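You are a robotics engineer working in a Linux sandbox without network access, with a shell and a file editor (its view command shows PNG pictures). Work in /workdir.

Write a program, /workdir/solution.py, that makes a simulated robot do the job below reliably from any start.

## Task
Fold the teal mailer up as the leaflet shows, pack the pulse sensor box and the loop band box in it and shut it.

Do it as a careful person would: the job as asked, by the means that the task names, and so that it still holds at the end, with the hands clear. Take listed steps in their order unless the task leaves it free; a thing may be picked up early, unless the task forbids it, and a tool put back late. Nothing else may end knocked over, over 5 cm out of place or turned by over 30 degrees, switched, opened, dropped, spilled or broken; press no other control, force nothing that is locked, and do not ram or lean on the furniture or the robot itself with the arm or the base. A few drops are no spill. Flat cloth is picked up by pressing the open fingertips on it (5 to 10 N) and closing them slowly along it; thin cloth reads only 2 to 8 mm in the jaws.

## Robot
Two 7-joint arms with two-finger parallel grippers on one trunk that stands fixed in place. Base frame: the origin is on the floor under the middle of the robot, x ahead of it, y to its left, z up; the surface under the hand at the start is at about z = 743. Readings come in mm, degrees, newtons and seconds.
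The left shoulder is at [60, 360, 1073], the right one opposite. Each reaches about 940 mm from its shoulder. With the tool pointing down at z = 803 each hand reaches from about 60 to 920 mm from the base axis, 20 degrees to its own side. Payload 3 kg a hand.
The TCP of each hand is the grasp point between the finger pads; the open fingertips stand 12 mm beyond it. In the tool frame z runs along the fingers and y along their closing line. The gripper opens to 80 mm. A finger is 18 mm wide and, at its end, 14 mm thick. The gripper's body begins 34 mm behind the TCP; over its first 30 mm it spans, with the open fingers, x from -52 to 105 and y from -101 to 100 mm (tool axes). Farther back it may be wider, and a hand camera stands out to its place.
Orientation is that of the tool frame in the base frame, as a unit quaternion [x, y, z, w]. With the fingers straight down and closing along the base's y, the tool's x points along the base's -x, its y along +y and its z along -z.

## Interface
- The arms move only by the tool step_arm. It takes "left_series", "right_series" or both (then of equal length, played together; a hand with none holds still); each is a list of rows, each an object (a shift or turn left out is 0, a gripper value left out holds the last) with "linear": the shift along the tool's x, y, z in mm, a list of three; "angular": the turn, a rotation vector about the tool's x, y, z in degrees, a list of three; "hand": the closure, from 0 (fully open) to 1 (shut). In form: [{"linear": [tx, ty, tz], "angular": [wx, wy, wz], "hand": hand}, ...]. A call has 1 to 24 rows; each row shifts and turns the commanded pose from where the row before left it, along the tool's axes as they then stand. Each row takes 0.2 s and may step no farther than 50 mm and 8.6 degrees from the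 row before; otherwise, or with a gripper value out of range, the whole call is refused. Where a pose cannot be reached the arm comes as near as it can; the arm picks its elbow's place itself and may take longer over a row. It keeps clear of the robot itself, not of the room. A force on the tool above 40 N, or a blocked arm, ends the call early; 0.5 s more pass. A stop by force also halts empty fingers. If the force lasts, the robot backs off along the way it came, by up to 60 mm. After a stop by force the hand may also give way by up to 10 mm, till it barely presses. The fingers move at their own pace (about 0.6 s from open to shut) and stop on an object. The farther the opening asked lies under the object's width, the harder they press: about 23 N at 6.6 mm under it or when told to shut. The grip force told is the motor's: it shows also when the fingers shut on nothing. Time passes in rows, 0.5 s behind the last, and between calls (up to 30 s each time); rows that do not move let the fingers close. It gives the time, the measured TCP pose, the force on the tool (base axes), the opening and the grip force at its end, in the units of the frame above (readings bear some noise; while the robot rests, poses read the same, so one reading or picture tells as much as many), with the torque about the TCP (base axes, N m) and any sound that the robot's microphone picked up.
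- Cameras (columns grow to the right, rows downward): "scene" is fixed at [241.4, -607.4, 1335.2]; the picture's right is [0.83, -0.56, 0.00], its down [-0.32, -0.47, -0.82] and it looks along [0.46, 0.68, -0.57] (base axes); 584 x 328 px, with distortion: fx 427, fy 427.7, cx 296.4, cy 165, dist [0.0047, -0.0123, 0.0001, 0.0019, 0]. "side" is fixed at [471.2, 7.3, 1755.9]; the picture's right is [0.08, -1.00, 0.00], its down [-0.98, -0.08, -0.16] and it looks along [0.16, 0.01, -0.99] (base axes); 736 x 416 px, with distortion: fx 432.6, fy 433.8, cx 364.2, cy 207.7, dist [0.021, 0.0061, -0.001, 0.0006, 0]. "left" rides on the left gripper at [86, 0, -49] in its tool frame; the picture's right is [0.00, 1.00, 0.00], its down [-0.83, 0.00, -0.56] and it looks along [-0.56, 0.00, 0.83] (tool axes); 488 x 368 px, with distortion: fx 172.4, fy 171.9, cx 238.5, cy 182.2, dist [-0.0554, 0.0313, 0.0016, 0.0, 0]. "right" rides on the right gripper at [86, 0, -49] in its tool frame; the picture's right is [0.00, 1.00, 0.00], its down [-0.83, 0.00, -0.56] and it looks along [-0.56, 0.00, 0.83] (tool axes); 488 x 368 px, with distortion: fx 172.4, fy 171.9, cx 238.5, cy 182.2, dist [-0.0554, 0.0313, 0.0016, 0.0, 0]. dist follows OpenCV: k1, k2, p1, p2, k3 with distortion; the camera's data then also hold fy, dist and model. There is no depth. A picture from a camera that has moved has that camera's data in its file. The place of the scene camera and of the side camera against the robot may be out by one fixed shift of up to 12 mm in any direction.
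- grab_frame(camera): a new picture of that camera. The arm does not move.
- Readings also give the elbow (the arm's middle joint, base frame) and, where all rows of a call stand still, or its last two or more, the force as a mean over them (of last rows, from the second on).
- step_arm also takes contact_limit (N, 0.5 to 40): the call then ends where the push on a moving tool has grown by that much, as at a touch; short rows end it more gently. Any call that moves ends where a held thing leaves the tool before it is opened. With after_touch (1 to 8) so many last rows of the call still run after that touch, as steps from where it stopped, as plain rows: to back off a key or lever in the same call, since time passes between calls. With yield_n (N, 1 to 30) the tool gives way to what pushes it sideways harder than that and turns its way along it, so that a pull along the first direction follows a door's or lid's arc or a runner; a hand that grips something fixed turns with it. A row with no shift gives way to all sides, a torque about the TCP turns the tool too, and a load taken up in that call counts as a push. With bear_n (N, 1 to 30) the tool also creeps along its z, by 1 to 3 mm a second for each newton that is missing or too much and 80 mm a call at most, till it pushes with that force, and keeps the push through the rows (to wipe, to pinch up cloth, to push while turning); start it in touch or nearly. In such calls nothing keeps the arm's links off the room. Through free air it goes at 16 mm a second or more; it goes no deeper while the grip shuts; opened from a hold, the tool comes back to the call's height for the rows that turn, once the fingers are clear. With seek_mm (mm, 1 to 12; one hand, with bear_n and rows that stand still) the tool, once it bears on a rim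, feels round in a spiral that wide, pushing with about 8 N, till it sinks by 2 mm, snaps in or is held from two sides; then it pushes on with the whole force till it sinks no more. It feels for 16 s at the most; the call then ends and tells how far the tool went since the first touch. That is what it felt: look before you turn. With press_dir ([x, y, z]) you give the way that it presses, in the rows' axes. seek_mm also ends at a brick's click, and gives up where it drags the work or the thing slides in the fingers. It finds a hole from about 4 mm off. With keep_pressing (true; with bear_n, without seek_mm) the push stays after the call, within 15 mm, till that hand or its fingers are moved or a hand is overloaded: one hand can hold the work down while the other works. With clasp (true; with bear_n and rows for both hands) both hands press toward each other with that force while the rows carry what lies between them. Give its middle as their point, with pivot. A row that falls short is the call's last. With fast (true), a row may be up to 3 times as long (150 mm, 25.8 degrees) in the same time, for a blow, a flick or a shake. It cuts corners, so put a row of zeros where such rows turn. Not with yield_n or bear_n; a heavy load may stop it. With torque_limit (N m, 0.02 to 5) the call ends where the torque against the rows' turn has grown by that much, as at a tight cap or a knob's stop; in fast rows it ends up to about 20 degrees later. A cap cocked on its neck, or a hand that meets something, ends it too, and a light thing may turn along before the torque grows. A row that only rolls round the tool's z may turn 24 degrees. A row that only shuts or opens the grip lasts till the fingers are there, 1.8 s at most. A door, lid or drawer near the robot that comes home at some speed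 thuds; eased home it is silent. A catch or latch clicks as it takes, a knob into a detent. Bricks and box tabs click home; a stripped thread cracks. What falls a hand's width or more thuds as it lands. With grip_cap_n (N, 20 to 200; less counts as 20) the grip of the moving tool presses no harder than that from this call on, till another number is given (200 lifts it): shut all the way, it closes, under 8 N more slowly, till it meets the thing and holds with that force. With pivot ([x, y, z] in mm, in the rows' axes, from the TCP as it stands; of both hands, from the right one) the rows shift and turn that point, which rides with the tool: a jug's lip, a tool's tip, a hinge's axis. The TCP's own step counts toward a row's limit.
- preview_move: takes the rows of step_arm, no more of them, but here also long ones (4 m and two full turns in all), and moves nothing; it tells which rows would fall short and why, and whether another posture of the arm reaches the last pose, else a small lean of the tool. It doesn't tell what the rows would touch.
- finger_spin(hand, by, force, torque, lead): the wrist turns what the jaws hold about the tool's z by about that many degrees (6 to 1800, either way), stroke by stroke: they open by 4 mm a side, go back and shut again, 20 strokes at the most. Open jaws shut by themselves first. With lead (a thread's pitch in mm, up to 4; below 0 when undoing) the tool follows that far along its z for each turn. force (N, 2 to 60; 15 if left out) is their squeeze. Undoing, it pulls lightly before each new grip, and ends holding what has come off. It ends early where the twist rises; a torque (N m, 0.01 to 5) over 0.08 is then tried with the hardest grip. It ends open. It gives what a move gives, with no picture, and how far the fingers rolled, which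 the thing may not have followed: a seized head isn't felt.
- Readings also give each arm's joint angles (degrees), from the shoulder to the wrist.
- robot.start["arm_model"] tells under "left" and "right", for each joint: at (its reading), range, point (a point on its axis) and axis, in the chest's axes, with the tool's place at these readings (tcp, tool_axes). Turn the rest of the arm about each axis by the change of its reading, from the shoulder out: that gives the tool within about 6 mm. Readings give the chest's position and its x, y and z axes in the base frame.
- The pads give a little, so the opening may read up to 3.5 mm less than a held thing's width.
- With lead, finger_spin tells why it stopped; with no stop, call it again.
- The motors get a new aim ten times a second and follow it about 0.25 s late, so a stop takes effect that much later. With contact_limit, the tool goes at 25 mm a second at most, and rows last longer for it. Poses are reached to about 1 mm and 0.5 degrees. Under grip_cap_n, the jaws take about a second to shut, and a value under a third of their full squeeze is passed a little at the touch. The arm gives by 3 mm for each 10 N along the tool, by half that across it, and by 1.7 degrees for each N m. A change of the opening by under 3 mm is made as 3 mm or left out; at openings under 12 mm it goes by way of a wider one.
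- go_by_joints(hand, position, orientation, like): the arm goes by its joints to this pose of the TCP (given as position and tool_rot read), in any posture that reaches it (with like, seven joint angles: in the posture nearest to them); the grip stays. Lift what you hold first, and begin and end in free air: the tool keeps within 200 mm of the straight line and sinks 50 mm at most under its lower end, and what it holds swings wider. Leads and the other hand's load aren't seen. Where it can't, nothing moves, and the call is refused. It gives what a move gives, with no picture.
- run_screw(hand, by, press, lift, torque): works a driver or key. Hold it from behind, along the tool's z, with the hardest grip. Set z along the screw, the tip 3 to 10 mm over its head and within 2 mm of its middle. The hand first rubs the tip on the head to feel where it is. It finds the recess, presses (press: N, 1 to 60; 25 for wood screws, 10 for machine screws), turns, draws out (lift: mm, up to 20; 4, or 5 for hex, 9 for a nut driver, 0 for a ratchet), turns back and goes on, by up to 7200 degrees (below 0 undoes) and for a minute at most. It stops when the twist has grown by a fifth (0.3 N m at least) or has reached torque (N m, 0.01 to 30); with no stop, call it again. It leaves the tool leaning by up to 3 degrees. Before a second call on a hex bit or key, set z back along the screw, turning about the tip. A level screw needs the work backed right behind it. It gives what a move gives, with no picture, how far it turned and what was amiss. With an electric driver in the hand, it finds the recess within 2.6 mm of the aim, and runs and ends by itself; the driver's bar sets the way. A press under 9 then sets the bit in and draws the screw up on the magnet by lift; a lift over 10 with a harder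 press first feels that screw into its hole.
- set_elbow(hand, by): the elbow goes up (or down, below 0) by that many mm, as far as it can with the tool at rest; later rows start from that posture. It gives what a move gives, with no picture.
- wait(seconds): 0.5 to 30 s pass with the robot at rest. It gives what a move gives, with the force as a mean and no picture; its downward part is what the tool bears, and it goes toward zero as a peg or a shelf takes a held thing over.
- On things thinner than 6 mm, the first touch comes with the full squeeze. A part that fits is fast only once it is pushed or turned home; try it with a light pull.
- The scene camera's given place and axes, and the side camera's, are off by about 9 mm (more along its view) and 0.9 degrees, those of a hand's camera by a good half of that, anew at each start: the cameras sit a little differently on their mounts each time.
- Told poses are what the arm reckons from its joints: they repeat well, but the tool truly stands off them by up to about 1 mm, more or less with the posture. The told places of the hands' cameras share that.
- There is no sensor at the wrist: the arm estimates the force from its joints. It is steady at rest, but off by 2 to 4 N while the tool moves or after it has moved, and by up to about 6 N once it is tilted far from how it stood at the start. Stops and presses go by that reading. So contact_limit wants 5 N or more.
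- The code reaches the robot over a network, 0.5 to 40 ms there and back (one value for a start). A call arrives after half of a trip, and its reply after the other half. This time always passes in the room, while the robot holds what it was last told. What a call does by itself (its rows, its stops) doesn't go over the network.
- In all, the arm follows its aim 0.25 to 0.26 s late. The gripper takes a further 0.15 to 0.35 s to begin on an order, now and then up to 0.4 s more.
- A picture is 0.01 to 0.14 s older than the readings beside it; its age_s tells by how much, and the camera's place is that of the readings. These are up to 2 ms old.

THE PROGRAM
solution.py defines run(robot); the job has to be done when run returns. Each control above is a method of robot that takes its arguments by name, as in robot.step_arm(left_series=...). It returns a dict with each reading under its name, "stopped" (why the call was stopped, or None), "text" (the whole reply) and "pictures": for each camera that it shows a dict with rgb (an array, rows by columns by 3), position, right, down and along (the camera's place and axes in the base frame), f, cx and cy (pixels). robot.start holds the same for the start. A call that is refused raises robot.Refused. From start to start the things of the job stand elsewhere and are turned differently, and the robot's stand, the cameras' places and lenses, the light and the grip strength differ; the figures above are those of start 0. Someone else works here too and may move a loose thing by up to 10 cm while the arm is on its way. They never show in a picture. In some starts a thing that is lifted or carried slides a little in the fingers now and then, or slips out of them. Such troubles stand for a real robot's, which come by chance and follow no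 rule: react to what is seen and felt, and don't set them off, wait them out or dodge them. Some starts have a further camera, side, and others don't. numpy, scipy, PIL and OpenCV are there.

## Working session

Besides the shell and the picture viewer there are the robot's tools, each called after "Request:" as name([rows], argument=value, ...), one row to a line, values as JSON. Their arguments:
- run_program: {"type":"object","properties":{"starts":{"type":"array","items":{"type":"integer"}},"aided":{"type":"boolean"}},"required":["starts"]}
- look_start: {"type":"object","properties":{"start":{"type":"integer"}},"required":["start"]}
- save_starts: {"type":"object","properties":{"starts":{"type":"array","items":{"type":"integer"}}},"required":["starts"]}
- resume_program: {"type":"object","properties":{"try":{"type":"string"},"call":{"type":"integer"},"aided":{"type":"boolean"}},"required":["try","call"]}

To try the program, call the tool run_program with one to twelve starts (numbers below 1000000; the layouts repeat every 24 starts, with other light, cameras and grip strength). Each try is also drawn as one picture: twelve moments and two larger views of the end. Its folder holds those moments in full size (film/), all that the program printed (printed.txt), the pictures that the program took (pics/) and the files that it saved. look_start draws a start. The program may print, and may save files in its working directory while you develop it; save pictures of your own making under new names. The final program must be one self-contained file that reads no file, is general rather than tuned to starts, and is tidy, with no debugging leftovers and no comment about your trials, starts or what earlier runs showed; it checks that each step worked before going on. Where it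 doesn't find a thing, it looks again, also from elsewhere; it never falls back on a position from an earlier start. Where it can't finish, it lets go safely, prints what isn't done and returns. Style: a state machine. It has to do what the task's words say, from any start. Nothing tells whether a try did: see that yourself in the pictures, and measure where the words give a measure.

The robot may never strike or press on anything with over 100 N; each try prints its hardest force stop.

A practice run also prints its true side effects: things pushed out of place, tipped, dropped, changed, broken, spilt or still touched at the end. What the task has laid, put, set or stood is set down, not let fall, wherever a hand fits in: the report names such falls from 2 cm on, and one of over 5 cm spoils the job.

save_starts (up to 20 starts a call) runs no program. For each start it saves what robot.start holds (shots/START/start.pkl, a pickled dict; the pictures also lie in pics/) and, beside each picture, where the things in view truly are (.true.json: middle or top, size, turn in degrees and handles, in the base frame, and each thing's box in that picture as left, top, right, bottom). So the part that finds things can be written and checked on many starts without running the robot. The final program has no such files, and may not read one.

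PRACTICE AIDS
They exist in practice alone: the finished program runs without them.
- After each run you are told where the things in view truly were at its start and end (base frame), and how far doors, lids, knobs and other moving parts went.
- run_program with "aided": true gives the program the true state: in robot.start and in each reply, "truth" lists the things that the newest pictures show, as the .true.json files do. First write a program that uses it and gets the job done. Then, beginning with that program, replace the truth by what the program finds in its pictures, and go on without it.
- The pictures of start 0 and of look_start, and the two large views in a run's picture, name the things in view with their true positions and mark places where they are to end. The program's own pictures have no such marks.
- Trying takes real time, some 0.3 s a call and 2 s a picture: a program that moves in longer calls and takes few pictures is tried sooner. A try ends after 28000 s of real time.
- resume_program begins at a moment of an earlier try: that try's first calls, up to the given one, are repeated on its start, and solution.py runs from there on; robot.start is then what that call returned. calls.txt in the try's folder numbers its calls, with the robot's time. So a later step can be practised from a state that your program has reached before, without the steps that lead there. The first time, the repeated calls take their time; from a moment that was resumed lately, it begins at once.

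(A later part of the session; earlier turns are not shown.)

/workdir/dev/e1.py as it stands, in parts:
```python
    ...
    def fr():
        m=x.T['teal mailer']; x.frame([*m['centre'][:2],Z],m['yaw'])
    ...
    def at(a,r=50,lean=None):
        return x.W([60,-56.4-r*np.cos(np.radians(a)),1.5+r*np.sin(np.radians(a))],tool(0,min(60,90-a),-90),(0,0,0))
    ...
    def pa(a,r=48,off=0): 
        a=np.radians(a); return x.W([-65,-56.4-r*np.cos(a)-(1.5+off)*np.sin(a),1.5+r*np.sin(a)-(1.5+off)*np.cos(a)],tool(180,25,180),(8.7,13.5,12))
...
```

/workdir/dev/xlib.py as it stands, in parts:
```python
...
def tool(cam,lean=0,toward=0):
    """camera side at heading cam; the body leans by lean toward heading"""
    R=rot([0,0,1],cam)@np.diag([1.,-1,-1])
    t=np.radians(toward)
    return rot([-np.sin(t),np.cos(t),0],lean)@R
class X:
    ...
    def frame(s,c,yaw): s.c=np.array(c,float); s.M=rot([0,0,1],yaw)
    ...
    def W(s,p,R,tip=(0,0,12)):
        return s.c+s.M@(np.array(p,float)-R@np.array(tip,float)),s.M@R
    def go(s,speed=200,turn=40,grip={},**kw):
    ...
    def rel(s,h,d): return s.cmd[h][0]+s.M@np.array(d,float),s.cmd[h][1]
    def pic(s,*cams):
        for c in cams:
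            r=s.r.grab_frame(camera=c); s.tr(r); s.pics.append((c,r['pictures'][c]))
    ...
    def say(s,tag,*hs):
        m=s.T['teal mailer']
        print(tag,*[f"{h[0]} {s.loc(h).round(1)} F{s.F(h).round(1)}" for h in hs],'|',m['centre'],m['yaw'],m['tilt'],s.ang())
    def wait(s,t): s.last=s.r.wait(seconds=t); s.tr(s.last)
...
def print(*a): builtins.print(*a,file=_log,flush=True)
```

Request:
run_program(starts=[11,35], aided=true)

```text
start 11: the program ran to its end; ended at 76 s after 32 calls; force stops 1, the hardest at 45 N; side effects: member box front is still touched; picture: runs/015_start11/film.png
truly, at the start (base frame, mm): teal mailer middle [584.0, 38.0, 733.0], turned -91.0 degrees; pulse sensor box middle [731.0, 289.0, 741.0], turned -118.0 degrees; teal mailer inside top [588.0, 38.0, 735.0], turned -91.0 degrees; loop band box middle [602.0, -280.0, 740.0], turned 21.0 degrees; teal mailer left inner wall middle [586.0, 234.0, 733.0], turned to 0.0 degrees (shut 90.0, open 0.0); teal mailer right inner wall middle [581.0, -158.0, 733.0], turned to 0.0 degrees (shut 90.0, open 0.0); teal mailer left front ear middle [500.0, 159.0, 733.0], turned to -0.0 degrees (shut 90.0, open 0.0); teal mailer left wall top middle [586.0, 201.0, 733.0], turned to 0.0 degrees (shut 90.0, open 0.0); teal mailer left outer wall middle [585.0, 167.0, 733.0], turned to -0.0 degrees (shut 90.0, open 0.0); teal mailer right wall top middle [582.0, -125.0, 733.0], turned to 0.0 degrees (shut 90.0, open 0.0); teal mailer right outer wall middle [582.0, -91.0, 733.0], turned to -0.0 degrees (shut 90.0, open 0.0); teal mailer right back ear middle [668.0, -83.0, 733.0], turned to 0.0 degrees (shut 90.0, open 0.0); teal mailer left back ear middle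 [671.0, 157.0, 733.0], turned to 0.0 degrees (shut 90.0, open 0.0); teal mailer right lid wing middle [756.0, -74.0, 733.0], turned to 0.0 degrees (shut 90.0, open 0.0); teal mailer right front ear middle [497.0, -81.0, 733.0], turned to -0.0 degrees (shut 90.0, open 0.0); teal mailer front wall middle [497.0, 39.0, 733.0], turned to 0.0 degrees (shut 90.0, open 0.0)
truly, at the end (base frame, mm): teal mailer middle [622.0, 25.0, 733.0], turned -106.0 degrees; pulse sensor box middle [731.0, 289.0, 741.0], turned -118.0 degrees; teal mailer inside top [626.0, 24.0, 735.0], turned -106.0 degrees; loop band box middle [602.0, -280.0, 740.0], turned 21.0 degrees; teal mailer left front ear middle [618.0, 149.0, 758.0], turned to -20.9 degrees (shut 90.0, open 0.0); teal mailer front wall middle [591.0, 34.0, 751.0], turned to 144.1 degrees (shut 90.0, open 0.0); teal mailer left outer wall middle [657.0, 149.0, 733.0], turned to 0.0 degrees (shut 90.0, open 0.0); teal mailer left wall top middle [667.0, 182.0, 733.0], turned to -0.0 degrees (shut 90.0, open 0.0); teal mailer left back ear middle [737.0, 117.0, 733.0], turned to 0.0 degrees (shut 90.0, open 0.0); teal mailer back wall middle [706.0, 1.0, 733.0], turned to 0.0 degrees (shut 90.0, open 0.0); teal mailer left inner wall middle [676.0, 214.0, 733.0], turned to 0.0 degrees (shut 90.0, open 0.0); teal mailer right front ear middle [553.0, -78.0, 758.0], turned to -20.9 degrees (shut 90.0, open 0.0); teal mailer right inner wall middle [568.0, -163.0, 733.0], turned to 0.0 degrees (shut 90.0, open 0.0); teal mailer right wall top middle [577.0, -131.0, 733.0], turned to -0.0 degrees (shut 90.0, open 0.0); teal mailer right outer wall middle [586.0, -99.0, 733.0], turned to 0.0 degrees (shut 90.0, open 0.0); teal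 mailer left lid wing middle [818.0, 83.0, 733.0], turned to 0.0 degrees (shut 90.0, open 0.0)
truly, parts that move: teal mailer left inner wall turns from 90 (shut) to 0 (open) degrees: 0 at the start, -0.1 to 0 on the way, 0 at the end; teal mailer right inner wall turns from 90 (shut) to 0 (open) degrees: 0 at the start, 0 to 0 on the way, 0 at the end; teal mailer left front ear turns from 90 (shut) to 0 (open) degrees: -0 at the start, -25.2 to -0 on the way, -20.9 at the end; teal mailer left wall top turns from 90 (shut) to 0 (open) degrees: 0 at the start, -0.1 to 0 on the way, -0 at the end; teal mailer left outer wall turns from 90 (shut) to 0 (open) degrees: -0 at the start, -0 to 0.6 on the way, 0 at the end; teal mailer right wall top turns from 90 (shut) to 0 (open) degrees: 0 at the start, 0 to 0 on the way, -0 at the end; teal mailer right outer wall turns from 90 (shut) to 0 (open) degrees: -0 at the start, -0 to 0.3 on the way, 0 at the end; teal mailer right back ear turns from 90 (shut) to 0 (open) degrees: 0 at the start, 0 to 0.1 on the way, 0.1 at the end

start 35: the program crashed; ended at 0 s after 0 calls; force stops 0; side effects: none; picture: runs/015_start35/film.png
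truly, at the start (base frame, mm): teal mailer middle [584.0, 38.0, 735.0], turned -91.0 degrees; pulse sensor box middle [731.0, 289.0, 742.0], turned -118.0 degrees; teal mailer inside top [588.0, 38.0, 736.0], turned -91.0 degrees; loop band box middle [602.0, -280.0, 742.0], turned 21.0 degrees; teal mailer right inner wall middle [581.0, -158.0, 735.0], turned to 0.0 degrees (shut 90.0, open 0.0); teal mailer right wall top middle [582.0, -125.0, 735.0], turned to 0.0 degrees (shut 90.0, open 0.0); teal mailer right back ear middle [668.0, -83.0, 735.0], turned to 0.0 degrees (shut 90.0, open 0.0); teal mailer right outer wall middle [582.0, -91.0, 735.0], turned to -0.0 degrees (shut 90.0, open 0.0); teal mailer right lid wing middle [756.0, -74.0, 735.0], turned to 0.0 degrees (shut 90.0, open 0.0); teal mailer left inner wall middle [586.0, 234.0, 735.0], turned to 0.0 degrees (shut 90.0, open 0.0); teal mailer left front ear middle [500.0, 159.0, 735.0], turned to -0.0 degrees (shut 90.0, open 0.0); teal mailer left wall top middle [586.0, 201.0, 735.0], turned to 0.0 degrees (shut 90.0, open 0.0); teal mailer right front ear middle [497.0, -81.0, 735.0], turned to -0.0 degrees (shut 90.0, open 0.0); teal mailer left outer wall middle [585.0, 167.0, 735.0], turned to -0.0 degrees (shut 90.0, open 0.0); teal mailer back wall middle [671.0, 37.0, 735.0], turned to -0.0 degrees (shut 90.0, open 0.0); teal mailer left back ear middle [671.0, 157.0, 735.0], turned to 0.0 degrees (shut 90.0, open 0.0)
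truly, at the end (base frame, mm): teal mailer middle [584.0, 38.0, 735.0], turned -91.0 degrees; pulse sensor box middle [731.0, 289.0, 742.0], turned -118.0 degrees; teal mailer inside top [588.0, 38.0, 736.0], turned -91.0 degrees; loop band box middle [602.0, -280.0, 742.0], turned 21.0 degrees; teal mailer right inner wall middle [581.0, -158.0, 735.0], turned to 0.0 degrees (shut 90.0, open 0.0); teal mailer right wall top middle [582.0, -125.0, 735.0], turned to 0.0 degrees (shut 90.0, open 0.0); teal mailer right back ear middle [668.0, -83.0, 735.0], turned to 0.0 degrees (shut 90.0, open 0.0); teal mailer right outer wall middle [582.0, -91.0, 735.0], turned to -0.0 degrees (shut 90.0, open 0.0); teal mailer right lid wing middle [756.0, -74.0, 735.0], turned to 0.0 degrees (shut 90.0, open 0.0); teal mailer left inner wall middle [586.0, 234.0, 735.0], turned to 0.0 degrees (shut 90.0, open 0.0); teal mailer left front ear middle [500.0, 159.0, 735.0], turned to -0.0 degrees (shut 90.0, open 0.0); teal mailer left wall top middle [586.0, 201.0, 735.0], turned to 0.0 degrees (shut 90.0, open 0.0); teal mailer right front ear middle [497.0, -81.0, 735.0], turned to -0.0 degrees (shut 90.0, open 0.0); teal mailer left outer wall middle [585.0, 167.0, 735.0], turned to -0.0 degrees (shut 90.0, open 0.0); teal mailer back wall middle [671.0, 37.0, 735.0], turned to -0.0 degrees (shut 90.0, open 0.0); teal mailer left back ear middle [671.0, 157.0, 735.0], turned to 0.0 degrees (shut 90.0, open 0.0)
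truly, parts that move: teal mailer right inner wall turns from 90 (shut) to 0 (open) degrees: 0 at the start, 0 to 0 on the way, 0 at the end; teal mailer right wall top turns from 90 (shut) to 0 (open) degrees: 0 at the start, 0 to 0 on the way, 0 at the end; teal mailer right back ear turns from 90 (shut) to 0 (open) degrees: 0 at the start, 0 to 0 on the way, 0 at the end; teal mailer right outer wall turns from 90 (shut) to 0 (open) degrees: -0 at the start, -0 to -0 on the way, -0 at the end; teal mailer right lid wing turns from 90 (shut) to 0 (open) degrees: 0 at the start, 0 to 0 on the way, 0 at the end; teal mailer left inner wall turns from 90 (shut) to 0 (open) degrees: 0 at the start, 0 to 0 on the way, 0 at the end; teal mailer left front ear turns from 90 (shut) to 0 (open) degrees: -0 at the start, -0 to -0 on the way, -0 at the end; teal mailer left wall top turns from 90 (shut) to 0 (open) degrees: 0 at the start, 0 to 0 on the way, 0 at the end
Traceback (most recent call last):
  File "solution.py", line 69, in run
    print(x.T['teal mailer'],x.T['front wall'])
                             ~~~^^^^^^^^^^^^^^
KeyError: 'front wall'
```

```bash
cd /workdir; for d in $(ls -d runs/* | tail -2); do echo $d; cat $d/log.txt; done
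```

```text
runs/015_start11
{'name': 'teal mailer', 'centre': [584.0, 38.0, 733.0], 'size': [196.0, 113.0, 3.0], 'yaw': -91.0, 'tilt': 0, 'foot_top_z': [732.0, 735.0]} {'name': 'teal mailer front wall', 'centre': [497.0, 39.0, 733.0], 'moves': 'turns', 'axis': [0.01, 1.0, 0.0], 'pivot': [527.0, 39.0, 733.0], 'now': 0.0, 'shut_open': [90.0, 0.0]}
pushed l [-189.9   -8.2   13.3] F[ 0.8  1.5 -0.2] r [190.9  -8.1  13.5] F[ 1.3  1.2 -1.9] | [514.0, 39.0, 733.0] -91.0 0 
125 r [ 60.3 -27.3  44. ] F[-0.9 -1.2  6. ] | [514.0, 39.0, 733.0] -91.0 0 front wall=125
left on l [-61.5 -44.6  56.7] F[ 1.7 -0.3  0.4] | [514.0, 39.0, 733.0] -91.0 0 front wall=125
opened l [-61.5 -44.6  57.8] F[ 1.5 -1.1  2.2] | [515.0, 39.0, 733.0] -91.0 0 front wall=122
away l [-61.8 -44.3  57.8] F[ 1.3 -0.6  3.1] | [517.0, 39.0, 733.0] -91.0 0 front wall=120
to 140 0 l [-61.7 -33.8  49.9] F[ 2.9 -1.6  4.3] | [522.0, 38.0, 733.0] -92.0 0 front wall=130
to 150 10 l [-61.7 -28.3  45.1] F[ 1.3 -2.8  9.3] | [522.0, 38.0, 733.0] -92.0 0 left front ear=-3 right front ear=-3 front wall=138
held l [-61.7 -28.1  44.6] F[ 1.6 -1.4  7.8] | [522.0, 38.0, 733.0] -92.0 0 left front ear=-6 right front ear=-6 front wall=139
to 160 10 l [-61.8 -25.1  40.6] F[ 0.1 -5.8 16.7] | [522.0, 38.0, 733.0] -92.0 0 left front ear=-12 right front ear=-12 front wall=143
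held l [-61.8 -24.   38.9] F[ 1.  -3.  12.3] | [522.0, 38.0, 733.0] -92.0 0 left front ear=-25 right front ear=-25 front wall=147
free l [-61.9 -79.4  63.1] F[1.3 1.  0.1] | [533.0, 36.0, 733.0] -94.0 0 left front ear=-11 right front ear=-11 front wall=88
to 170 10 l [-61.8 -21.   30.5] F[-0.1 -0.1 11.9] | [569.0, 32.0, 733.0] -99.0 0 left front ear=-11 right front ear=-11 front wall=119
held l [-61.8 -21.2  30.3] F[ 0.6 -0.1 12.7] | [569.0, 32.0, 733.0] -99.0 0 left front ear=-11 right front ear=-11 front wall=119
free l [-61.5 -80.   63.5] F[1.6 0.6 1. ] | [608.0, 27.0, 733.0] -103.0 0 left front ear=-11 right front ear=-11 front wall=88
  ! stops so far: 1, the hardest at 45 N | stopped in row 14 (left hand): the force on the tool passed its limit at 45 N (the readings are from after the stop); the commanded pose is now the measured one
ABORT l [-63.5 -17.4  42.9] F[0.1 0.7 5.1] r [205.5 -52.1 161.9] F[2.4 0.6 0.1] | [622.0, 25.0, 733.0] -106.0 0 left front ear=-21 right front ear=-21 front wall=144
[-0.6, 40.5, 24.0, 115.3, 22.3, 24.8, -105.7] [-17.3, 10.3, 40.2, 138.6, -12.3, 34.1, -56.5]
runs/015_start35
```

```bash
cd /workdir && python - <<'EOF'
s=open('dev/e1.py').read()
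s=s.replace("    print(x.T['teal mailer'],x.T['front wall'])\n","")
i=s.index("    fr()\n    def pa(")
s=s[:i]+'''    x.pic('right')
    for t in (0,3,7,20):
        x.go(right=[at(b) for b in np.linspace(65,125,8)[1:]] if t else at(125),speed=100)
        if t: x.wait(t)
        x.say(f'held {t}','right')
        x.go(right=[at(b) for b in np.linspace(125,65,8)[1:]],speed=100)
        x.go(grip={'right':50}); x.wait(1); x.say('free','right')
        x.go(grip={'right':0}); x.wait(1)
'''
open('dev/e1.py','w').write(s)
EOF
cat dev/xlib.py dev/e1.py > solution.py
```

```text
(no output)
```

Request:
run_program(starts=[35,59,83], aided=true)

```text
start 35: the program ran to its end; ended at 102 s after 40 calls; force stops 0; side effects: member box front is still touched; picture: runs/016_start35/film.png
truly, at the start (base frame, mm): teal mailer middle [584.0, 38.0, 735.0], turned -91.0 degrees; pulse sensor box middle [731.0, 289.0, 742.0], turned -118.0 degrees; teal mailer inside top [588.0, 38.0, 736.0], turned -91.0 degrees; loop band box middle [602.0, -280.0, 742.0], turned 21.0 degrees; teal mailer right inner wall middle [581.0, -158.0, 735.0], turned to 0.0 degrees (shut 90.0, open 0.0); teal mailer right wall top middle [582.0, -125.0, 735.0], turned to 0.0 degrees (shut 90.0, open 0.0); teal mailer right back ear middle [668.0, -83.0, 735.0], turned to 0.0 degrees (shut 90.0, open 0.0); teal mailer right outer wall middle [582.0, -91.0, 735.0], turned to -0.0 degrees (shut 90.0, open 0.0); teal mailer right lid wing middle [756.0, -74.0, 735.0], turned to 0.0 degrees (shut 90.0, open 0.0); teal mailer left inner wall middle [586.0, 234.0, 735.0], turned to 0.0 degrees (shut 90.0, open 0.0); teal mailer left front ear middle [500.0, 159.0, 735.0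], turned to -0.0 degrees (shut 90.0, open 0.0); teal mailer left wall top middle [586.0, 201.0, 735.0], turned to 0.0 degrees (shut 90.0, open 0.0); teal mailer right front ear middle [497.0, -81.0, 735.0], turned to -0.0 degrees (shut 90.0, open 0.0); teal mailer left outer wall middle [585.0, 167.0, 735.0], turned to -0.0 degrees (shut 90.0, open 0.0); teal mailer back wall middle [671.0, 37.0, 735.0], turned to -0.0 degrees (shut 90.0, open 0.0); teal mailer left back ear middle [671.0, 157.0, 735.0], turned to 0.0 degrees (shut 90.0, open 0.0)
truly, at the end (base frame, mm): teal mailer middle [516.0, 39.0, 735.0], turned -91.0 degrees; pulse sensor box middle [731.0, 289.0, 742.0], turned -118.0 degrees; teal mailer inside top [520.0, 39.0, 736.0], turned -91.0 degrees; loop band box middle [602.0, -280.0, 742.0], turned 21.0 degrees; teal mailer front wall middle [447.0, 41.0, 762.0], turned to 65.0 degrees (shut 90.0, open 0.0); teal mailer right front ear middle [445.0, -79.0, 761.0], turned to 0.0 degrees (shut 90.0, open 0.0); teal mailer right outer wall middle [514.0, -89.0, 735.0], turned to 0.1 degrees (shut 90.0, open 0.0); teal mailer right wall top middle [513.0, -123.0, 735.0], turned to -0.0 degrees (shut 90.0, open 0.0); teal mailer right inner wall middle [512.0, -157.0, 735.0], turned to 0.0 degrees (shut 90.0, open 0.0); teal mailer left front ear middle [450.0, 161.0, 761.0], turned to 0.0 degrees (shut 90.0, open 0.0); teal mailer right back ear middle [599.0, -82.0, 735.0], turned to 0.1 degrees (shut 90.0, open 0.0); teal mailer back wall middle [603.0, 38.0, 735.0], turned to -0.0 degrees (shut 90.0, open 0.0); teal mailer left inner wall middle [520.0, 236.0, 735.0], turned to 0.0 degrees (shut 90.0, open 0.0); teal mailer left outer wall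 middle [519.0, 168.0, 735.0], turned to 0.0 degrees (shut 90.0, open 0.0); teal mailer left wall top middle [520.0, 202.0, 735.0], turned to -0.0 degrees (shut 90.0, open 0.0); teal mailer left back ear middle [604.0, 158.0, 735.0], turned to 0.0 degrees (shut 90.0, open 0.0)
truly, parts that move: teal mailer right inner wall turns from 90 (shut) to 0 (open) degrees: 0 at the start, 0 to 0 on the way, 0 at the end; teal mailer right wall top turns from 90 (shut) to 0 (open) degrees: 0 at the start, 0 to 0 on the way, -0 at the end; teal mailer right back ear turns from 90 (shut) to 0 (open) degrees: 0 at the start, 0 to 0.1 on the way, 0.1 at the end; teal mailer right outer wall turns from 90 (shut) to 0 (open) degrees: -0 at the start, -0 to 0.2 on the way, 0.1 at the end; teal mailer right lid wing turns from 90 (shut) to 0 (open) degrees: 0 at the start, 0 to 0.1 on the way, 0.1 at the end; teal mailer left inner wall turns from 90 (shut) to 0 (open) degrees: 0 at the start, 0 to 0 on the way, 0 at the end; teal mailer left front ear turns from 90 (shut) to 0 (open) degrees: -0 at the start, -0 to -0 on the way, 0 at the end; teal mailer left wall top turns from 90 (shut) to 0 (open) degrees: 0 at the start, 0 to 0 on the way, -0 at the end

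start 59: the program ran to its end; ended at 103 s after 40 calls; force stops 0; side effects: member box front is still touched; picture: runs/016_start59/film.png
truly, at the start (base frame, mm): teal mailer middle [584.0, 38.0, 744.0], turned -91.0 degrees; pulse sensor box middle [731.0, 289.0, 752.0], turned -118.0 degrees; teal mailer inside top [588.0, 38.0, 746.0], turned -91.0 degrees; loop band box middle [602.0, -280.0, 751.0], turned 21.0 degrees; teal mailer left inner wall middle [586.0, 234.0, 744.0], turned to 0.0 degrees (shut 90.0, open 0.0); teal mailer left wall top middle [586.0, 201.0, 744.0], turned to 0.0 degrees (shut 90.0, open 0.0); teal mailer left outer wall middle [585.0, 167.0, 744.0], turned to -0.0 degrees (shut 90.0, open 0.0); teal mailer left back ear middle [671.0, 157.0, 744.0], turned to 0.0 degrees (shut 90.0, open 0.0); teal mailer left lid wing middle [758.0, 145.0, 744.0], turned to 0.0 degrees (shut 90.0, open 0.0); teal mailer left front ear middle [500.0, 159.0, 744.0], turned to -0.0 degrees (shut 90.0, open 0.0); teal mailer back wall middle [671.0, 37.0, 744.0], turned to -0.0 degrees (shut 90.0, open 0.0); teal mailer right inner wall middle [581.0, -158.0, 744.0], turned to 0.0 degrees (shut 90.0, open 0.0); teal mailer right front ear middle [497.0, -81.0, 744.0], turned to -0.0 degrees (shut 90.0, open 0.0); teal mailer right wall top middle [582.0, -125.0, 744.0], turned to 0.0 degrees (shut 90.0, open 0.0); teal mailer right outer wall middle [582.0, -91.0, 744.0], turned to -0.0 degrees (shut 90.0, open 0.0); teal mailer lid middle [756.0, 36.0, 744.0], turned to -0.0 degrees (shut 90.0, open 0.0)
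truly, at the end (base frame, mm): teal mailer middle [516.0, 39.0, 744.0], turned -91.0 degrees; pulse sensor box middle [731.0, 289.0, 752.0], turned -118.0 degrees; teal mailer inside top [520.0, 39.0, 746.0], turned -91.0 degrees; loop band box middle [602.0, -280.0, 751.0], turned 21.0 degrees; teal mailer front wall middle [446.0, 41.0, 772.0], turned to 64.8 degrees (shut 90.0, open 0.0); teal mailer right front ear middle [444.0, -79.0, 771.0], turned to 0.0 degrees (shut 90.0, open 0.0); teal mailer right outer wall middle [513.0, -90.0, 744.0], turned to 0.3 degrees (shut 90.0, open 0.0); teal mailer right wall top middle [512.0, -124.0, 745.0], turned to -0.1 degrees (shut 90.0, open 0.0); teal mailer right inner wall middle [511.0, -157.0, 745.0], turned to 0.0 degrees (shut 90.0, open 0.0); teal mailer left front ear middle [450.0, 161.0, 771.0], turned to -0.0 degrees (shut 90.0, open 0.0); teal mailer right back ear middle [599.0, -83.0, 744.0], turned to 0.2 degrees (shut 90.0, open 0.0); teal mailer back wall middle [603.0, 37.0, 744.0], turned to -0.0 degrees (shut 90.0, open 0.0); teal mailer left inner wall middle [520.0, 235.0, 744.0], turned to 0.0 degrees (shut 90.0, open 0.0); teal mailer left outer wall middle [519.0, 168.0, 744.0], turned to 0.0 degrees (shut 90.0, open 0.0); teal mailer left wall top middle [520.0, 202.0, 744.0], turned to -0.0 degrees (shut 90.0, open 0.0); teal mailer left back ear middle [604.0, 157.0, 744.0], turned to 0.0 degrees (shut 90.0, open 0.0)
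truly, parts that move: teal mailer left inner wall turns from 90 (shut) to 0 (open) degrees: 0 at the start, 0 to 0 on the way, 0 at the end; teal mailer left wall top turns from 90 (shut) to 0 (open) degrees: 0 at the start, 0 to 0 on the way, -0 at the end; teal mailer left outer wall turns from 90 (shut) to 0 (open) degrees: -0 at the start, -0 to 0.1 on the way, 0 at the end; teal mailer left back ear turns from 90 (shut) to 0 (open) degrees: 0 at the start, 0 to 0 on the way, 0 at the end; teal mailer left lid wing turns from 90 (shut) to 0 (open) degrees: 0 at the start, 0 to 0 on the way, 0 at the end; teal mailer left front ear turns from 90 (shut) to 0 (open) degrees: -0 at the start, -0 to -0 on the way, -0 at the end; teal mailer back wall turns from 90 (shut) to 0 (open) degrees: -0 at the start, -0 to 1.2 on the way, -0 at the end; teal mailer right inner wall turns from 90 (shut) to 0 (open) degrees: 0 at the start, 0 to 0 on the way, 0 at the end

start 83: the program ran to its end; ended at 100 s after 40 calls; force stops 0; side effects: member box front is still touched; picture: runs/016_start83/film.png
truly, at the start (base frame, mm): teal mailer middle [584.0, 38.0, 749.0], turned -91.0 degrees; pulse sensor box middle [731.0, 289.0, 756.0], turned -118.0 degrees; teal mailer inside top [588.0, 38.0, 750.0], turned -91.0 degrees; loop band box middle [602.0, -280.0, 756.0], turned 21.0 degrees; teal mailer right inner wall middle [581.0, -158.0, 749.0], turned to 0.0 degrees (shut 90.0, open 0.0); teal mailer right wall top middle [582.0, -125.0, 749.0], turned to 0.0 degrees (shut 90.0, open 0.0); teal mailer right front ear middle [497.0, -81.0, 749.0], turned to -0.0 degrees (shut 90.0, open 0.0); teal mailer right outer wall middle [582.0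, -91.0, 749.0], turned to -0.0 degrees (shut 90.0, open 0.0); teal mailer left inner wall middle [586.0, 234.0, 749.0], turned to 0.0 degrees (shut 90.0, open 0.0); teal mailer left wall top middle [586.0, 201.0, 749.0], turned to 0.0 degrees (shut 90.0, open 0.0); teal mailer left outer wall middle [585.0, 167.0, 749.0], turned to -0.0 degrees (shut 90.0, open 0.0); teal mailer right back ear middle [668.0, -83.0, 749.0], turned to 0.0 degrees (shut 90.0, open 0.0); teal mailer left back ear middle [671.0, 157.0, 749.0], turned to 0.0 degrees (shut 90.0, open 0.0); teal mailer left front ear middle [500.0, 159.0, 749.0], turned to -0.0 degrees (shut 90.0, open 0.0); teal mailer front wall middle [497.0, 39.0, 749.0], turned to 0.0 degrees (shut 90.0, open 0.0); teal mailer left lid wing middle [758.0, 145.0, 749.0], turned to 0.0 degrees (shut 90.0, open 0.0)
truly, at the end (base frame, mm): teal mailer middle [513.0, 38.0, 749.0], turned -91.0 degrees; pulse sensor box middle [731.0, 289.0, 756.0], turned -118.0 degrees; teal mailer inside top [517.0, 38.0, 750.0], turned -91.0 degrees; loop band box middle [602.0, -280.0, 756.0], turned 21.0 degrees; teal mailer front wall middle [443.0, 39.0, 776.0], turned to 64.4 degrees (shut 90.0, open 0.0); teal mailer right front ear middle [442.0, -81.0, 775.0], turned to 0.0 degrees (shut 90.0, open 0.0); teal mailer right outer wall middle [511.0, -91.0, 749.0], turned to 0.4 degrees (shut 90.0, open 0.0); teal mailer right wall top middle [510.0, -125.0, 749.0], turned to -0.1 degrees (shut 90.0, open 0.0); teal mailer right inner wall middle [509.0, -158.0, 749.0], turned to 0.0 degrees (shut 90.0, open 0.0); teal mailer left front ear middle [446.0, 159.0, 775.0], turned to 0.0 degrees (shut 90.0, open 0.0); teal mailer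 right back ear middle [596.0, -84.0, 749.0], turned to 0.6 degrees (shut 90.0, open 0.0); teal mailer back wall middle [600.0, 36.0, 749.0], turned to -0.0 degrees (shut 90.0, open 0.0); teal mailer left inner wall middle [517.0, 234.0, 749.0], turned to -0.0 degrees (shut 90.0, open 0.0); teal mailer left outer wall middle [515.0, 167.0, 749.0], turned to 0.1 degrees (shut 90.0, open 0.0); teal mailer left wall top middle [516.0, 200.0, 749.0], turned to -0.1 degrees (shut 90.0, open 0.0); teal mailer left back ear middle [601.0, 156.0, 749.0], turned to 0.1 degrees (shut 90.0, open 0.0)
truly, parts that move: teal mailer right inner wall turns from 90 (shut) to 0 (open) degrees: 0 at the start, 0 to 0 on the way, 0 at the end; teal mailer right wall top turns from 90 (shut) to 0 (open) degrees: 0 at the start, -0.1 to 0 on the way, -0.1 at the end; teal mailer right front ear turns from 90 (shut) to 0 (open) degrees: -0 at the start, -0 to -0 on the way, 0 at the end; teal mailer right outer wall turns from 90 (shut) to 0 (open) degrees: -0 at the start, -0 to 0.7 on the way, 0.4 at the end; teal mailer left inner wall turns from 90 (shut) to 0 (open) degrees: 0 at the start, 0 to 0 on the way, -0 at the end; teal mailer left wall top turns from 90 (shut) to 0 (open) degrees: 0 at the start, -0.1 to 0 on the way, -0.1 at the end; teal mailer left outer wall turns from 90 (shut) to 0 (open) degrees: -0 at the start, -0 to 0.1 on the way, 0.1 at the end; teal mailer right back ear turns from 90 (shut) to 0 (open) degrees: 0 at the start, 0 to 0.6 on the way, 0.6 at the end
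```

```bash
cd /workdir; for d in $(ls -d runs/* | tail -3); do echo $d; cat $d/log.txt; done
```

```text
runs/016_start35
pushed l [-190.1   -7.5   13.6] F[-0.8  0.2  0. ] r [189.5  -8.2  13.3] F[-0.1  0.8 -2.3] | [514.0, 40.0, 735.0] -91.0 0 
125 r [ 59.7 -28.2  43.6] F[-1.5 -1.   2.8] | [514.0, 40.0, 735.0] -91.0 0 front wall=125
held 0 r [ 59.7 -28.1  43.5] F[-1.8 -1.   2.9] | [514.0, 40.0, 735.0] -91.0 0 front wall=125
free r [ 59.9 -77.5  47.9] F[ 0.7  0.2 -2.3] | [515.0, 39.0, 735.0] -91.0 0 front wall=65
held 3 r [ 59.7 -27.   43.8] F[-1.3  1.4  3. ] | [514.0, 40.0, 735.0] -91.0 0 front wall=125
free r [ 59.7 -76.5  48. ] F[ 0.7 -0.9 -0.8] | [516.0, 39.0, 735.0] -91.0 0 front wall=65
held 7 r [ 59.9 -26.5  44.2] F[0.5 2.4 7.8] | [514.0, 40.0, 735.0] -91.0 0 front wall=125
free r [ 59.2 -76.3  48.8] F[-1.3  0.8  0. ] | [517.0, 39.0, 735.0] -91.0 0 front wall=65
held 20 r [ 59.3 -26.5  44.1] F[-1.   0.1  7.1] | [514.0, 40.0, 735.0] -91.0 0 front wall=125
free r [ 59.  -76.5  49.1] F[ 1.  -1.   0.5] | [516.0, 39.0, 735.0] -91.0 0 front wall=65
runs/016_start59
pushed l [-189.6   -7.4   13.5] F[0.8 2.1 3.2] r [189.5  -7.8  13.6] F[ 0.8  0.8 -0.8] | [514.0, 40.0, 744.0] -91.0 0 
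125 r [ 60.5 -26.8  44.1] F[ 0.4 -0.9  2.9] | [513.0, 39.0, 744.0] -91.0 0 front wall=125
held 0 r [ 60.5 -26.7  44. ] F[-0.3 -0.8  2.6] | [513.0, 39.0, 744.0] -91.0 0 front wall=125
free r [ 60.2 -77.1  49. ] F[0.6 0.8 0.3] | [515.0, 39.0, 744.0] -91.0 0 front wall=65
held 3 r [ 59.5 -26.8  44.5] F[ 0.  -1.3  4.9] | [513.0, 40.0, 744.0] -91.0 0 front wall=125
free r [ 59.4 -76.8  49.6] F[ 1.5 -1.   0.6] | [515.0, 40.0, 744.0] -91.0 0 front wall=65
held 7 r [ 59.9 -25.8  44.8] F[1.8 0.2 5.5] | [513.0, 40.0, 744.0] -91.0 0 front wall=125
free r [ 59.8 -76.2  49.8] F[0.1 0.1 0.6] | [516.0, 39.0, 744.0] -91.0 0 front wall=65
held 20 r [ 59.5 -25.7  44.8] F[ 0.2 -0.8  7.1] | [513.0, 40.0, 744.0] -91.0 0 front wall=125
free r [ 59.4 -76.5  50.1] F[ 0.8 -1.1  0.8] | [516.0, 39.0, 744.0] -91.0 0 front wall=65
runs/016_start83
pushed l [-190.6   -8.6   13.8] F[-0.4 -0.7 -2.3] r [189.6  -7.7  13.7] F[ 0.5  0.2 -0.6] | [513.0, 39.0, 749.0] -91.0 0 
125 r [ 60.  -27.3  44.1] F[ 0.3 -1.7  4.6] | [513.0, 39.0, 749.0] -91.0 0 front wall=124
held 0 r [ 59.8 -27.3  44. ] F[ 0.2 -1.2  4.6] | [513.0, 39.0, 749.0] -91.0 0 front wall=124
free r [ 59.9 -76.4  46.8] F[ 0.4  0.1 -0.3] | [515.0, 39.0, 749.0] -91.0 0 front wall=65
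held 3 r [ 60.1 -27.1  42.8] F[ 1.7 -1.5  5.2] | [513.0, 39.0, 749.0] -91.0 0 front wall=125
free r [ 59.6 -76.6  46. ] F[-1.1  1.5 -0.9] | [534.0, 38.0, 755.0] -91.0 2 front wall=66
held 7 r [ 60.  -27.2  42.9] F[ 0.3 -1.5  5.3] | [514.0, 38.0, 749.0] -91.0 0 front wall=125
free r [ 59.8 -76.9  45.5] F[-1.1 -1.8 -0.5] | [533.0, 39.0, 755.0] -91.0 2 front wall=66
held 20 r [ 60.1 -27.1  42.7] F[ 0.7 -2.5  5.4] | [513.0, 38.0, 749.0] -91.0 0 front wall=125
free r [ 60.7 -78.   46.9] F[ 0.4  0.7 -1.7] | [532.0, 37.0, 756.0] -91.0 2 front wall=65
```

```bash
cd /workdir && for d in runs/01[0-4]*; do echo $d; grep -v '^  !' $d/log.txt | cut -c1-130 | head -34; done
```

```text
runs/010_start11
pushed l [-190.2   -8.1   13. ] F[ 1.   1.5 -0.2] r [190.5  -8.5  12.3] F[ 1.6  1.5 -1.8] | [514.0, 39.0, 733.0] -91.0 0 
pre r [  35.3 -147.     1.5] F[ 0.4  4.5 -3.4] | [513.0, 39.0, 733.0] -91.0 0 
[62.2, 36.2, 2.0, 135.4, -110.7, 57.8, 80.8]
in r [  35.8 -106.4    1.5] F[ 2.7  3.7 -2.3] | [513.0, 39.0, 733.0] -91.0 0 
up 5 r [  35.6 -106.5    5.2] F[ 2.2  1.4 -4.1] | [513.0, 39.0, 733.0] -91.0 0 
up 10 r [  35.6 -106.5   10.2] F[ 1.2  1.7 -2. ] | [514.0, 39.0, 737.0] -91.0 1 
up 16 r [  35.5 -104.7   15.2] F[ 2.2  3.7 -5.1] | [517.0, 39.0, 740.0] -91.0 3 back wall=1
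up 24 r [  35.2 -102.2   22.3] F[ 3.6  3.9 -2.3] | [517.0, 40.0, 737.0] -91.0 4 front wall=11 back wall=3
7.2 12.2
to 30 r [  35.5 -100.4   26.6] F[ 1.   0.7 -1.9] | [518.0, 39.0, 739.0] -91.0 5 front wall=11 back wall=4
[0.17, -0.16, -0.39]
free | [516.0, 40.0, 733.0] -91.0 0 
5s | [516.0, 40.0, 733.0] -91.0 0 
4.0 24.8
to 45 r [ 35.2 -92.6  37.8] F[ 1.8  1.7 -2. ] | [516.0, 40.0, 735.0] -91.0 2 front wall=41 back wall=2
[0.23, -0.12, -0.43]
free | [524.0, 41.0, 733.0] -91.0 0 front wall=17
5s | [524.0, 41.0, 733.0] -91.0 0 front wall=17
3.2 25.3
to 60 r [ 35.6 -82.2  45.3] F[3.4 1.6 0.4] | [526.0, 40.0, 734.0] -91.0 1 front wall=57
[0.25, -0.23, -0.12]
free | [547.0, 42.0, 733.0] -90.0 0 front wall=26
5s | [547.0, 42.0, 733.0] -90.0 0 front wall=26
ABORT l [-281.4  -69.1  171.6] F[ 1.4  0.4 -0.4] r [  35.2 -123.9   10.3] F[ 2.4  3.6 -3.7] | [540.0, 41.0, 735.0] -91.0 1 front w
[-35.8, -3.7, 36.8, 150.5, 37.7, 38.4, -121.1] [57.8, 35.6, -2.3, 131.4, -117.1, 49.2, 75.3]
runs/011_start11
pushed l [-190.2   -8.1   13. ] F[ 1.   1.5 -0.2] r [190.5  -8.5  12.3] F[ 1.6  1.5 -1.8] | [514.0, 39.0, 733.0] -91.0 0 
pre r [  35.3 -147.     1.5] F[ 0.4  4.5 -3.4] | [513.0, 39.0, 733.0] -91.0 0 
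[62.2, 36.2, 2.0, 135.4, -110.7, 57.8, 80.8]
in r [  35.8 -106.4    1.5] F[ 2.7  3.7 -2.3] | [513.0, 39.0, 733.0] -91.0 0 
up 10 r [  35.9 -105.7    9.8] F[ 2.8  1.6 -3.5] | [514.0, 39.0, 736.0] -91.0 1 
up 24 r [  35.6 -101.4   21.7] F[ 0.8  2.7 -2.1] | [520.0, 39.0, 745.0] -91.0 4 
4.0 25.2
to 90 r [ 35.2 -56.4  52.4] F[0.7 0.7 3.7] | [515.0, 39.0, 733.0] -91.0 0 front wall=88
[-0.01, -0.09, -0.3]
eased r [ 35.8 -79.   46.8] F[ 1.3  0.6 -1.9] | [514.0, 39.0, 733.0] -91.0 0 front wall=62
20 | [522.0, 39.0, 734.0] -90.0 0 front wall=46
50 | [522.0, 39.0, 733.0] -90.0 0 front wall=43
free | [522.0, 39.0, 733.0] -90.0 0 front wall=43
5s | [522.0, 39.0, 733.0] -90.0 0 front wall=43
3.0 24.9
to 110 r [ 35.2 -39.4  50.5] F[-0.6 -1.6  5.8] | [522.0, 40.0, 733.0] -90.0 0 front wall=110
[-0.33, -0.38, -0.17]
eased r [ 35.4 -68.3  52.4] F[1.7 2.8 4.1] | [523.0, 39.0, 733.0] -90.0 0 front wall=77
20 | [532.0, 39.0, 733.0] -89.0 0 front wall=59
50 | [532.0, 39.0, 733.0] -89.0 0 front wall=55
free | [532.0, 39.0, 733.0] -89.0 0 front wall=55
5s | [532.0, 39.0, 733.0] -89.0 0 front wall=55
2.5 25.3
to 125 r [ 35.  -27.9  42.5] F[-0.4 -2.7  0.8] | [532.0, 39.0, 733.0] -89.0 0 front wall=125
[-0.33, -0.42, -0.06]
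eased r [ 35.6 -58.7  51.8] F[-0.1  0.6  0.1] | [532.0, 39.0, 734.0] -89.0 0 front wall=87
20 | [540.0, 39.0, 734.0] -90.0 0 front wall=88
50 | [555.0, 39.0, 734.0] -90.0 1 front wall=87
free | [570.0, 39.0, 735.0] -90.0 1 front wall=87
5s | [570.0, 39.0, 735.0] -90.0 1 front wall=87
3.0 24.8
to 125 r [ 35.2 -27.9  43. ] F[ 0.9 -3.1  3.3] | [570.0, 39.0, 733.0] -90.0 0 front wall=124
[-0.09, -0.46, -0.34]
eased r [ 35.8 -59.2  51.8] F[-0.4  0.  -0.5] | [570.0, 39.0, 733.0] -90.0 0 front wall=87
runs/012_start11
pushed l [-189.5   -7.6   13.3] F[ 0.6  1.5 -0.2] r [190.   -8.4  12.8] F[ 1.3  1.4 -1.7] | [514.0, 40.0, 733.0] -91.0 0 
pre r [  35.2 -146.7    2.3] F[ 0.8  3.9 -3. ] | [514.0, 40.0, 733.0] -91.0 0 
[62.5, 36.1, 1.7, 135.2, -110.5, 57.6, 80.2]
in r [  35.6 -106.     1.4] F[ 1.9  2.7 -3.1] | [514.0, 40.0, 733.0] -91.0 0 
up 10 r [  35.  -105.5    9.5] F[ 1.8  1.4 -4.1] | [514.0, 40.0, 736.0] -91.0 1 
up 24 r [  35.1 -101.8   22.4] F[ 0.8  2.8 -2.2] | [519.0, 40.0, 745.0] -91.0 4 back wall=1
6.8 17.2
to 125 0 1 r [ 34.6 -26.2  46.3] F[ 0.8 -2.4  7. ] | [525.0, 40.0, 733.0] -91.0 0 front wall=112
5.0 1799014062.6680129
20 | [525.0, 38.0, 735.0] -91.0 1 front wall=60 back wall=1
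50 | [525.0, 38.0, 733.0] -91.0 0 front wall=55
4.8 0.1
to 125 0 1 r [ 35.7 -26.1  45.3] F[-1.  -4.1  5.5] | [534.0, 38.0, 733.0] -91.0 0 front wall=114
4.399999999999999 1799014077.31639
20 | [533.0, 37.0, 735.0] -91.0 1 front wall=63
50 | [533.0, 37.0, 733.0] -91.0 0 front wall=58
3.2 0.0
to 125 0 5 r [ 35.4 -25.5  45.5] F[-0.4 -1.8  6.4] | [542.0, 36.0, 733.0] -91.0 0 front wall=116
4.199999999999996 1799014089.3969362
to 125 0 5 r [ 35.4 -27.3  44.6] F[-1.  -3.4  5. ] | [541.0, 36.0, 733.0] -91.0 0 front wall=116
3.8999999999999986 1799014094.6327162
to 125 0 5 r [ 35.2 -27.7  44.1] F[-0.3 -3.   6.9] | [541.0, 36.0, 733.0] -91.0 0 front wall=116
3.700000000000003 1799014099.420716
to 125 0 5 r [ 35.5 -26.8  43.8] F[ 1.2 -3.   7. ] | [541.0, 35.0, 733.0] -91.0 0 front wall=116
3.799999999999997 1799014104.2751286
to 125 0 5 r [ 34.7 -27.7  44. ] F[ 1.4 -2.5  4.6] | [541.0, 35.0, 733.0] -91.0 0 front wall=116
3.8000000000000043 1799014109.5255969
20 | [536.0, 35.0, 733.0] -91.0 0 front wall=69
50 | [536.0, 35.0, 733.0] -91.0 0 front wall=65
3.5 0.1
to 125 30 1 r [ 35.7 -27.4  45.3] F[ 0.  -1.2  5.6] | [543.0, 35.0, 733.0] -91.0 0 front wall=116
34.7 1799014162.3042223
20 | [538.0, 35.0, 733.0] -91.0 0 front wall=69
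50 | [538.0, 35.0, 733.0] -91.0 0 front wall=68
runs/013_start0
runs/014_start11
pushed l [-189.6   -7.7   13.4] F[0.7 1.2 0. ] r [190.5  -8.3  13.5] F[ 0.8  0.6 -1.5] | [514.0, 39.0, 733.0] -91.0 0 
110 r [ 35.1 -38.6  49.3] F[ 0.4 -1.   2.1] | [515.0, 39.0, 733.0] -91.0 0 front wall=109
free | [516.0, 39.0, 733.0] -91.0 0 front wall=54
hold l [  1.4 191.4  14.7] F[ 0.  -2.2 11.2] | [517.0, 38.0, 733.0] -91.0 0 front wall=53
to 150 0 r [ -1.1 -33.1  35.8] F[  0.8 -11.6   0.1] | [551.0, 39.0, 749.0] -90.0 12 front wall=74 back wall=8 lid=4
free r [  0.1 -94.7  48. ] F[ 1.8  2.  -0.5] | [548.0, 39.0, 733.0] -90.0 0 front wall=53
to 150 10 r [ -0.4 -32.7  34.8] F[ 2.7 -9.   1.1] | [555.0, 40.0, 739.0] -91.0 5 front wall=75 back wall=4 lid=1
held r [ -0.4 -32.6  34.8] F[ 2.4 -8.9  1.1] | [555.0, 40.0, 739.0] -91.0 5 front wall=75 back wall=4 lid=1
free r [  0.8 -94.6  47.9] F[ 2.7  2.2 -1.7] | [554.0, 40.0, 733.0] -91.0 0 front wall=53
to 150 30 r [ -0.1 -32.6  34.8] F[ 0.2 -8.1  0.2] | [555.0, 41.0, 739.0] -91.0 5 front wall=74 back wall=3 lid=2
held r [ -0.1 -32.5  34.9] F[-0.1 -7.8 -0.1] | [556.0, 41.0, 739.0] -91.0 5 front wall=74 back wall=3 lid=2
free r [  0.8 -94.5  48.3] F[ 1.   0.3 -2.4] | [555.0, 41.0, 733.0] -91.0 0 front wall=53
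to 165 10 r [ -0.6 -26.7  24.6] F[ 1.2 -6.5 -0.1] | [562.0, 41.0, 733.0] -91.0 0 front wall=78
held r [ -0.5 -26.7  24.6] F[ 1.1 -6.3 -0.5] | [562.0, 41.0, 733.0] -91.0 0 front wall=78
free r [  0.2 -94.8  48.7] F[ 1.6  1.4 -4.6] | [561.0, 41.0, 733.0] -91.0 0 front wall=53
ABORT l [  0.5 193.4  14.8] F[1.4 0.6 1.1] r [ -0.  -27.2  24.1] F[-0.6  1.9 -1.1] | [568.0, 41.0, 734.0] -91.0 1 front wall=70
[4.1, 63.4, 30.3, 76.5, -36.6, 49.6, -136.4] [52.0, 37.1, -9.6, 122.4, -24.4, 11.6, 69.2]
```

```bash
cd /workdir && cat runs/016_start83/calls.txt | cut -c1-200; ls runs/016_start83 runs/016_start83/film
```

```text
1 1.9 s step_arm
2 3.3 s step_arm
3 5.8 s step_arm
4 6.7 s step_arm
5 9.7 s step_arm
6 11.3 s step_arm
7 12.6 s step_arm
8 13.8 s step_arm
9 15.1 s step_arm
10 16.2 s step_arm
11 17.7 s wait
12 20.8 s step_arm
13 20.9 s grab_frame
14 21.6 s step_arm
15 25.0 s step_arm
16 26.5 s step_arm
17 28.1 s wait
18 29.4 s step_arm
19 30.9 s wait
20 34.2 s step_arm
21 37.8 s wait
22 41.1 s step_arm
23 42.4 s step_arm
24 43.9 s wait
25 45.2 s step_arm
26 46.8 s wait
27 50.1 s step_arm
28 57.6 s wait
29 61.0 s step_arm
30 62.2 s step_arm
31 63.7 s wait
32 65.0 s step_arm
33 66.5 s wait
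34 69.9 s step_arm
35 90.4 s wait
36 93.7 s step_arm
37 95.9 s step_arm
38 97.4 s wait
39 98.9 s step_arm
40 100.4 s wait
runs/016_start83:
calls.txt
film
film.png
log.txt
pics
printed.txt
solution.py

runs/016_start83/film:
00_0s.png
01_6s.png
02_18s.png
03_25s.png
04_31s.png
05_38s.png
06_50s.png
07_58s.png
08_64s.png
09_70s.png
10_96s.png
11_100s.png
```

```bash
cd /workdir && cat > dev/e2.py <<'EOF'

def run(robot):
    x=X(robot); Z=747
    m=x.T['teal mailer']; x.frame([513,38,Z],-91)
    x.say('start','right'); print(x.last['right_gripper_width'],x.last['right_grip_force'],x.last['right_wrist_torque'])
    x.go(left=x.W([-60,-70,90],tool(180,35,180)),grip={'left':80})
    x.pic('left','right','scene')
    x.go(grip={'right':80}); x.say('80','right');print(x.last['right_gripper_width'],x.last['right_grip_force'],x.last['right_wrist_torque'])
    x.pic('left','right')
    x.go(right=x.rel('right',[0,-12,26]),speed=30); x.say('up','right')
    x.pic('left','right')
EOF
cat dev/xlib.py dev/e2.py > solution.py
```

```text
(no output)
```

Request:
resume_program(try="016_start83", call=24, aided=true)

```text
start 83: the program ran to its end; ended at 49 s after 10 calls; force stops 0; side effects: member box front is still touched; picture: runs/017_start83/film.png
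truly, at the start (base frame, mm): teal mailer middle [584.0, 38.0, 749.0], turned -91.0 degrees; pulse sensor box middle [731.0, 289.0, 756.0], turned -118.0 degrees; teal mailer inside top [588.0, 38.0, 750.0], turned -91.0 degrees; loop band box middle [602.0, -280.0, 756.0], turned 21.0 degrees; teal mailer right inner wall middle [581.0, -158.0, 749.0], turned to 0.0 degrees (shut 90.0, open 0.0); teal mailer right wall top middle [582.0, -125.0, 749.0], turned to 0.0 degrees (shut 90.0, open 0.0); teal mailer right front ear middle [497.0, -81.0, 749.0], turned to -0.0 degrees (shut 90.0, open 0.0); teal mailer right outer wall middle [582.0, -91.0, 749.0], turned to -0.0 degrees (shut 90.0, open 0.0); teal mailer left inner wall middle [586.0, 234.0, 749.0], turned to 0.0 degrees (shut 90.0, open 0.0); teal mailer left wall top middle [586.0, 201.0, 749.0], turned to 0.0 degrees (shut 90.0, open 0.0); teal mailer left outer wall middle [585.0, 167.0, 749.0], turned to -0.0 degrees (shut 90.0, open 0.0); teal mailer right back ear middle [668.0, -83.0, 749.0], turned to 0.0 degrees (shut 90.0, open 0.0); teal mailer left back ear middle [671.0, 157.0, 749.0], turned to 0.0 degrees (shut 90.0, open 0.0); teal mailer left front ear middle [500.0, 159.0, 749.0], turned to -0.0 degrees (shut 90.0, open 0.0); teal mailer front wall middle [497.0, 39.0, 749.0], turned to 0.0 degrees (shut 90.0, open 0.0); teal mailer left lid wing middle [758.0, 145.0, 749.0], turned to 0.0 degrees (shut 90.0, open 0.0)
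truly, at the end (base frame, mm): teal mailer middle [529.0, 39.0, 781.0], turned -91.0 degrees; pulse sensor box middle [731.0, 289.0, 756.0], turned -118.0 degrees; teal mailer inside top [534.0, 38.0, 782.0], turned -91.0 degrees; loop band box middle [602.0, -280.0, 756.0], turned 21.0 degrees; teal mailer left front ear middle [467.0, 160.0, 817.0], turned to 0.0 degrees (shut 90.0, open 0.0); teal mailer front wall middle [465.0, 40.0, 817.0], turned to 65.8 degrees (shut 90.0, open 0.0); teal mailer right front ear middle [462.0, -80.0, 815.0], turned to 0.0 degrees (shut 90.0, open 0.0); teal mailer left outer wall middle [532.0, 168.0, 782.0], turned to 0.1 degrees (shut 90.0, open 0.0); teal mailer right outer wall middle [527.0, -90.0, 780.0], turned to 0.6 degrees (shut 90.0, open 0.0); teal mailer left wall top middle [533.0, 201.0, 783.0], turned to -0.0 degrees (shut 90.0, open 0.0); teal mailer right wall top middle [526.0, -124.0, 780.0], turned to -0.1 degrees (shut 90.0, open 0.0); teal mailer left inner wall middle [534.0, 235.0, 783.0], turned to 0.0 degrees (shut 90.0, open 0.0); teal mailer right inner wall middle [525.0, -158.0, 780.0], turned to 0.0 degrees (shut 90.0, open 0.0); teal mailer left back ear middle [617.0, 157.0, 772.0], turned to 0.1 degrees (shut 90.0, open 0.0); teal mailer back wall middle [616.0, 37.0, 770.0], turned to 0.6 degrees (shut 90.0, open 0.0); teal mailer right back ear middle [612.0, -83.0, 770.0], turned to 0.6 degrees (shut 90.0, open 0.0)
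truly, parts that move: teal mailer right inner wall turns from 90 (shut) to 0 (open) degrees: 0 at the start, 0 to 0 on the way, 0 at the end; teal mailer right wall top turns from 90 (shut) to 0 (open) degrees: 0 at the start, -0.1 to 0 on the way, -0.1 at the end; teal mailer right front ear turns from 90 (shut) to 0 (open) degrees: -0 at the start, -0 to -0 on the way, 0 at the end; teal mailer right outer wall turns from 90 (shut) to 0 (open) degrees: -0 at the start, -0 to 0.7 on the way, 0.6 at the end; teal mailer left inner wall turns from 90 (shut) to 0 (open) degrees: 0 at the start, 0 to 0 on the way, 0 at the end; teal mailer left wall top turns from 90 (shut) to 0 (open) degrees: 0 at the start, 0 to 0 on the way, -0 at the end; teal mailer left outer wall turns from 90 (shut) to 0 (open) degrees: -0 at the start, -0 to 0.1 on the way, 0.1 at the end; teal mailer right back ear turns from 90 (shut) to 0 (open) degrees: 0 at the start, 0 to 0.6 on the way, 0.6 at the end
```

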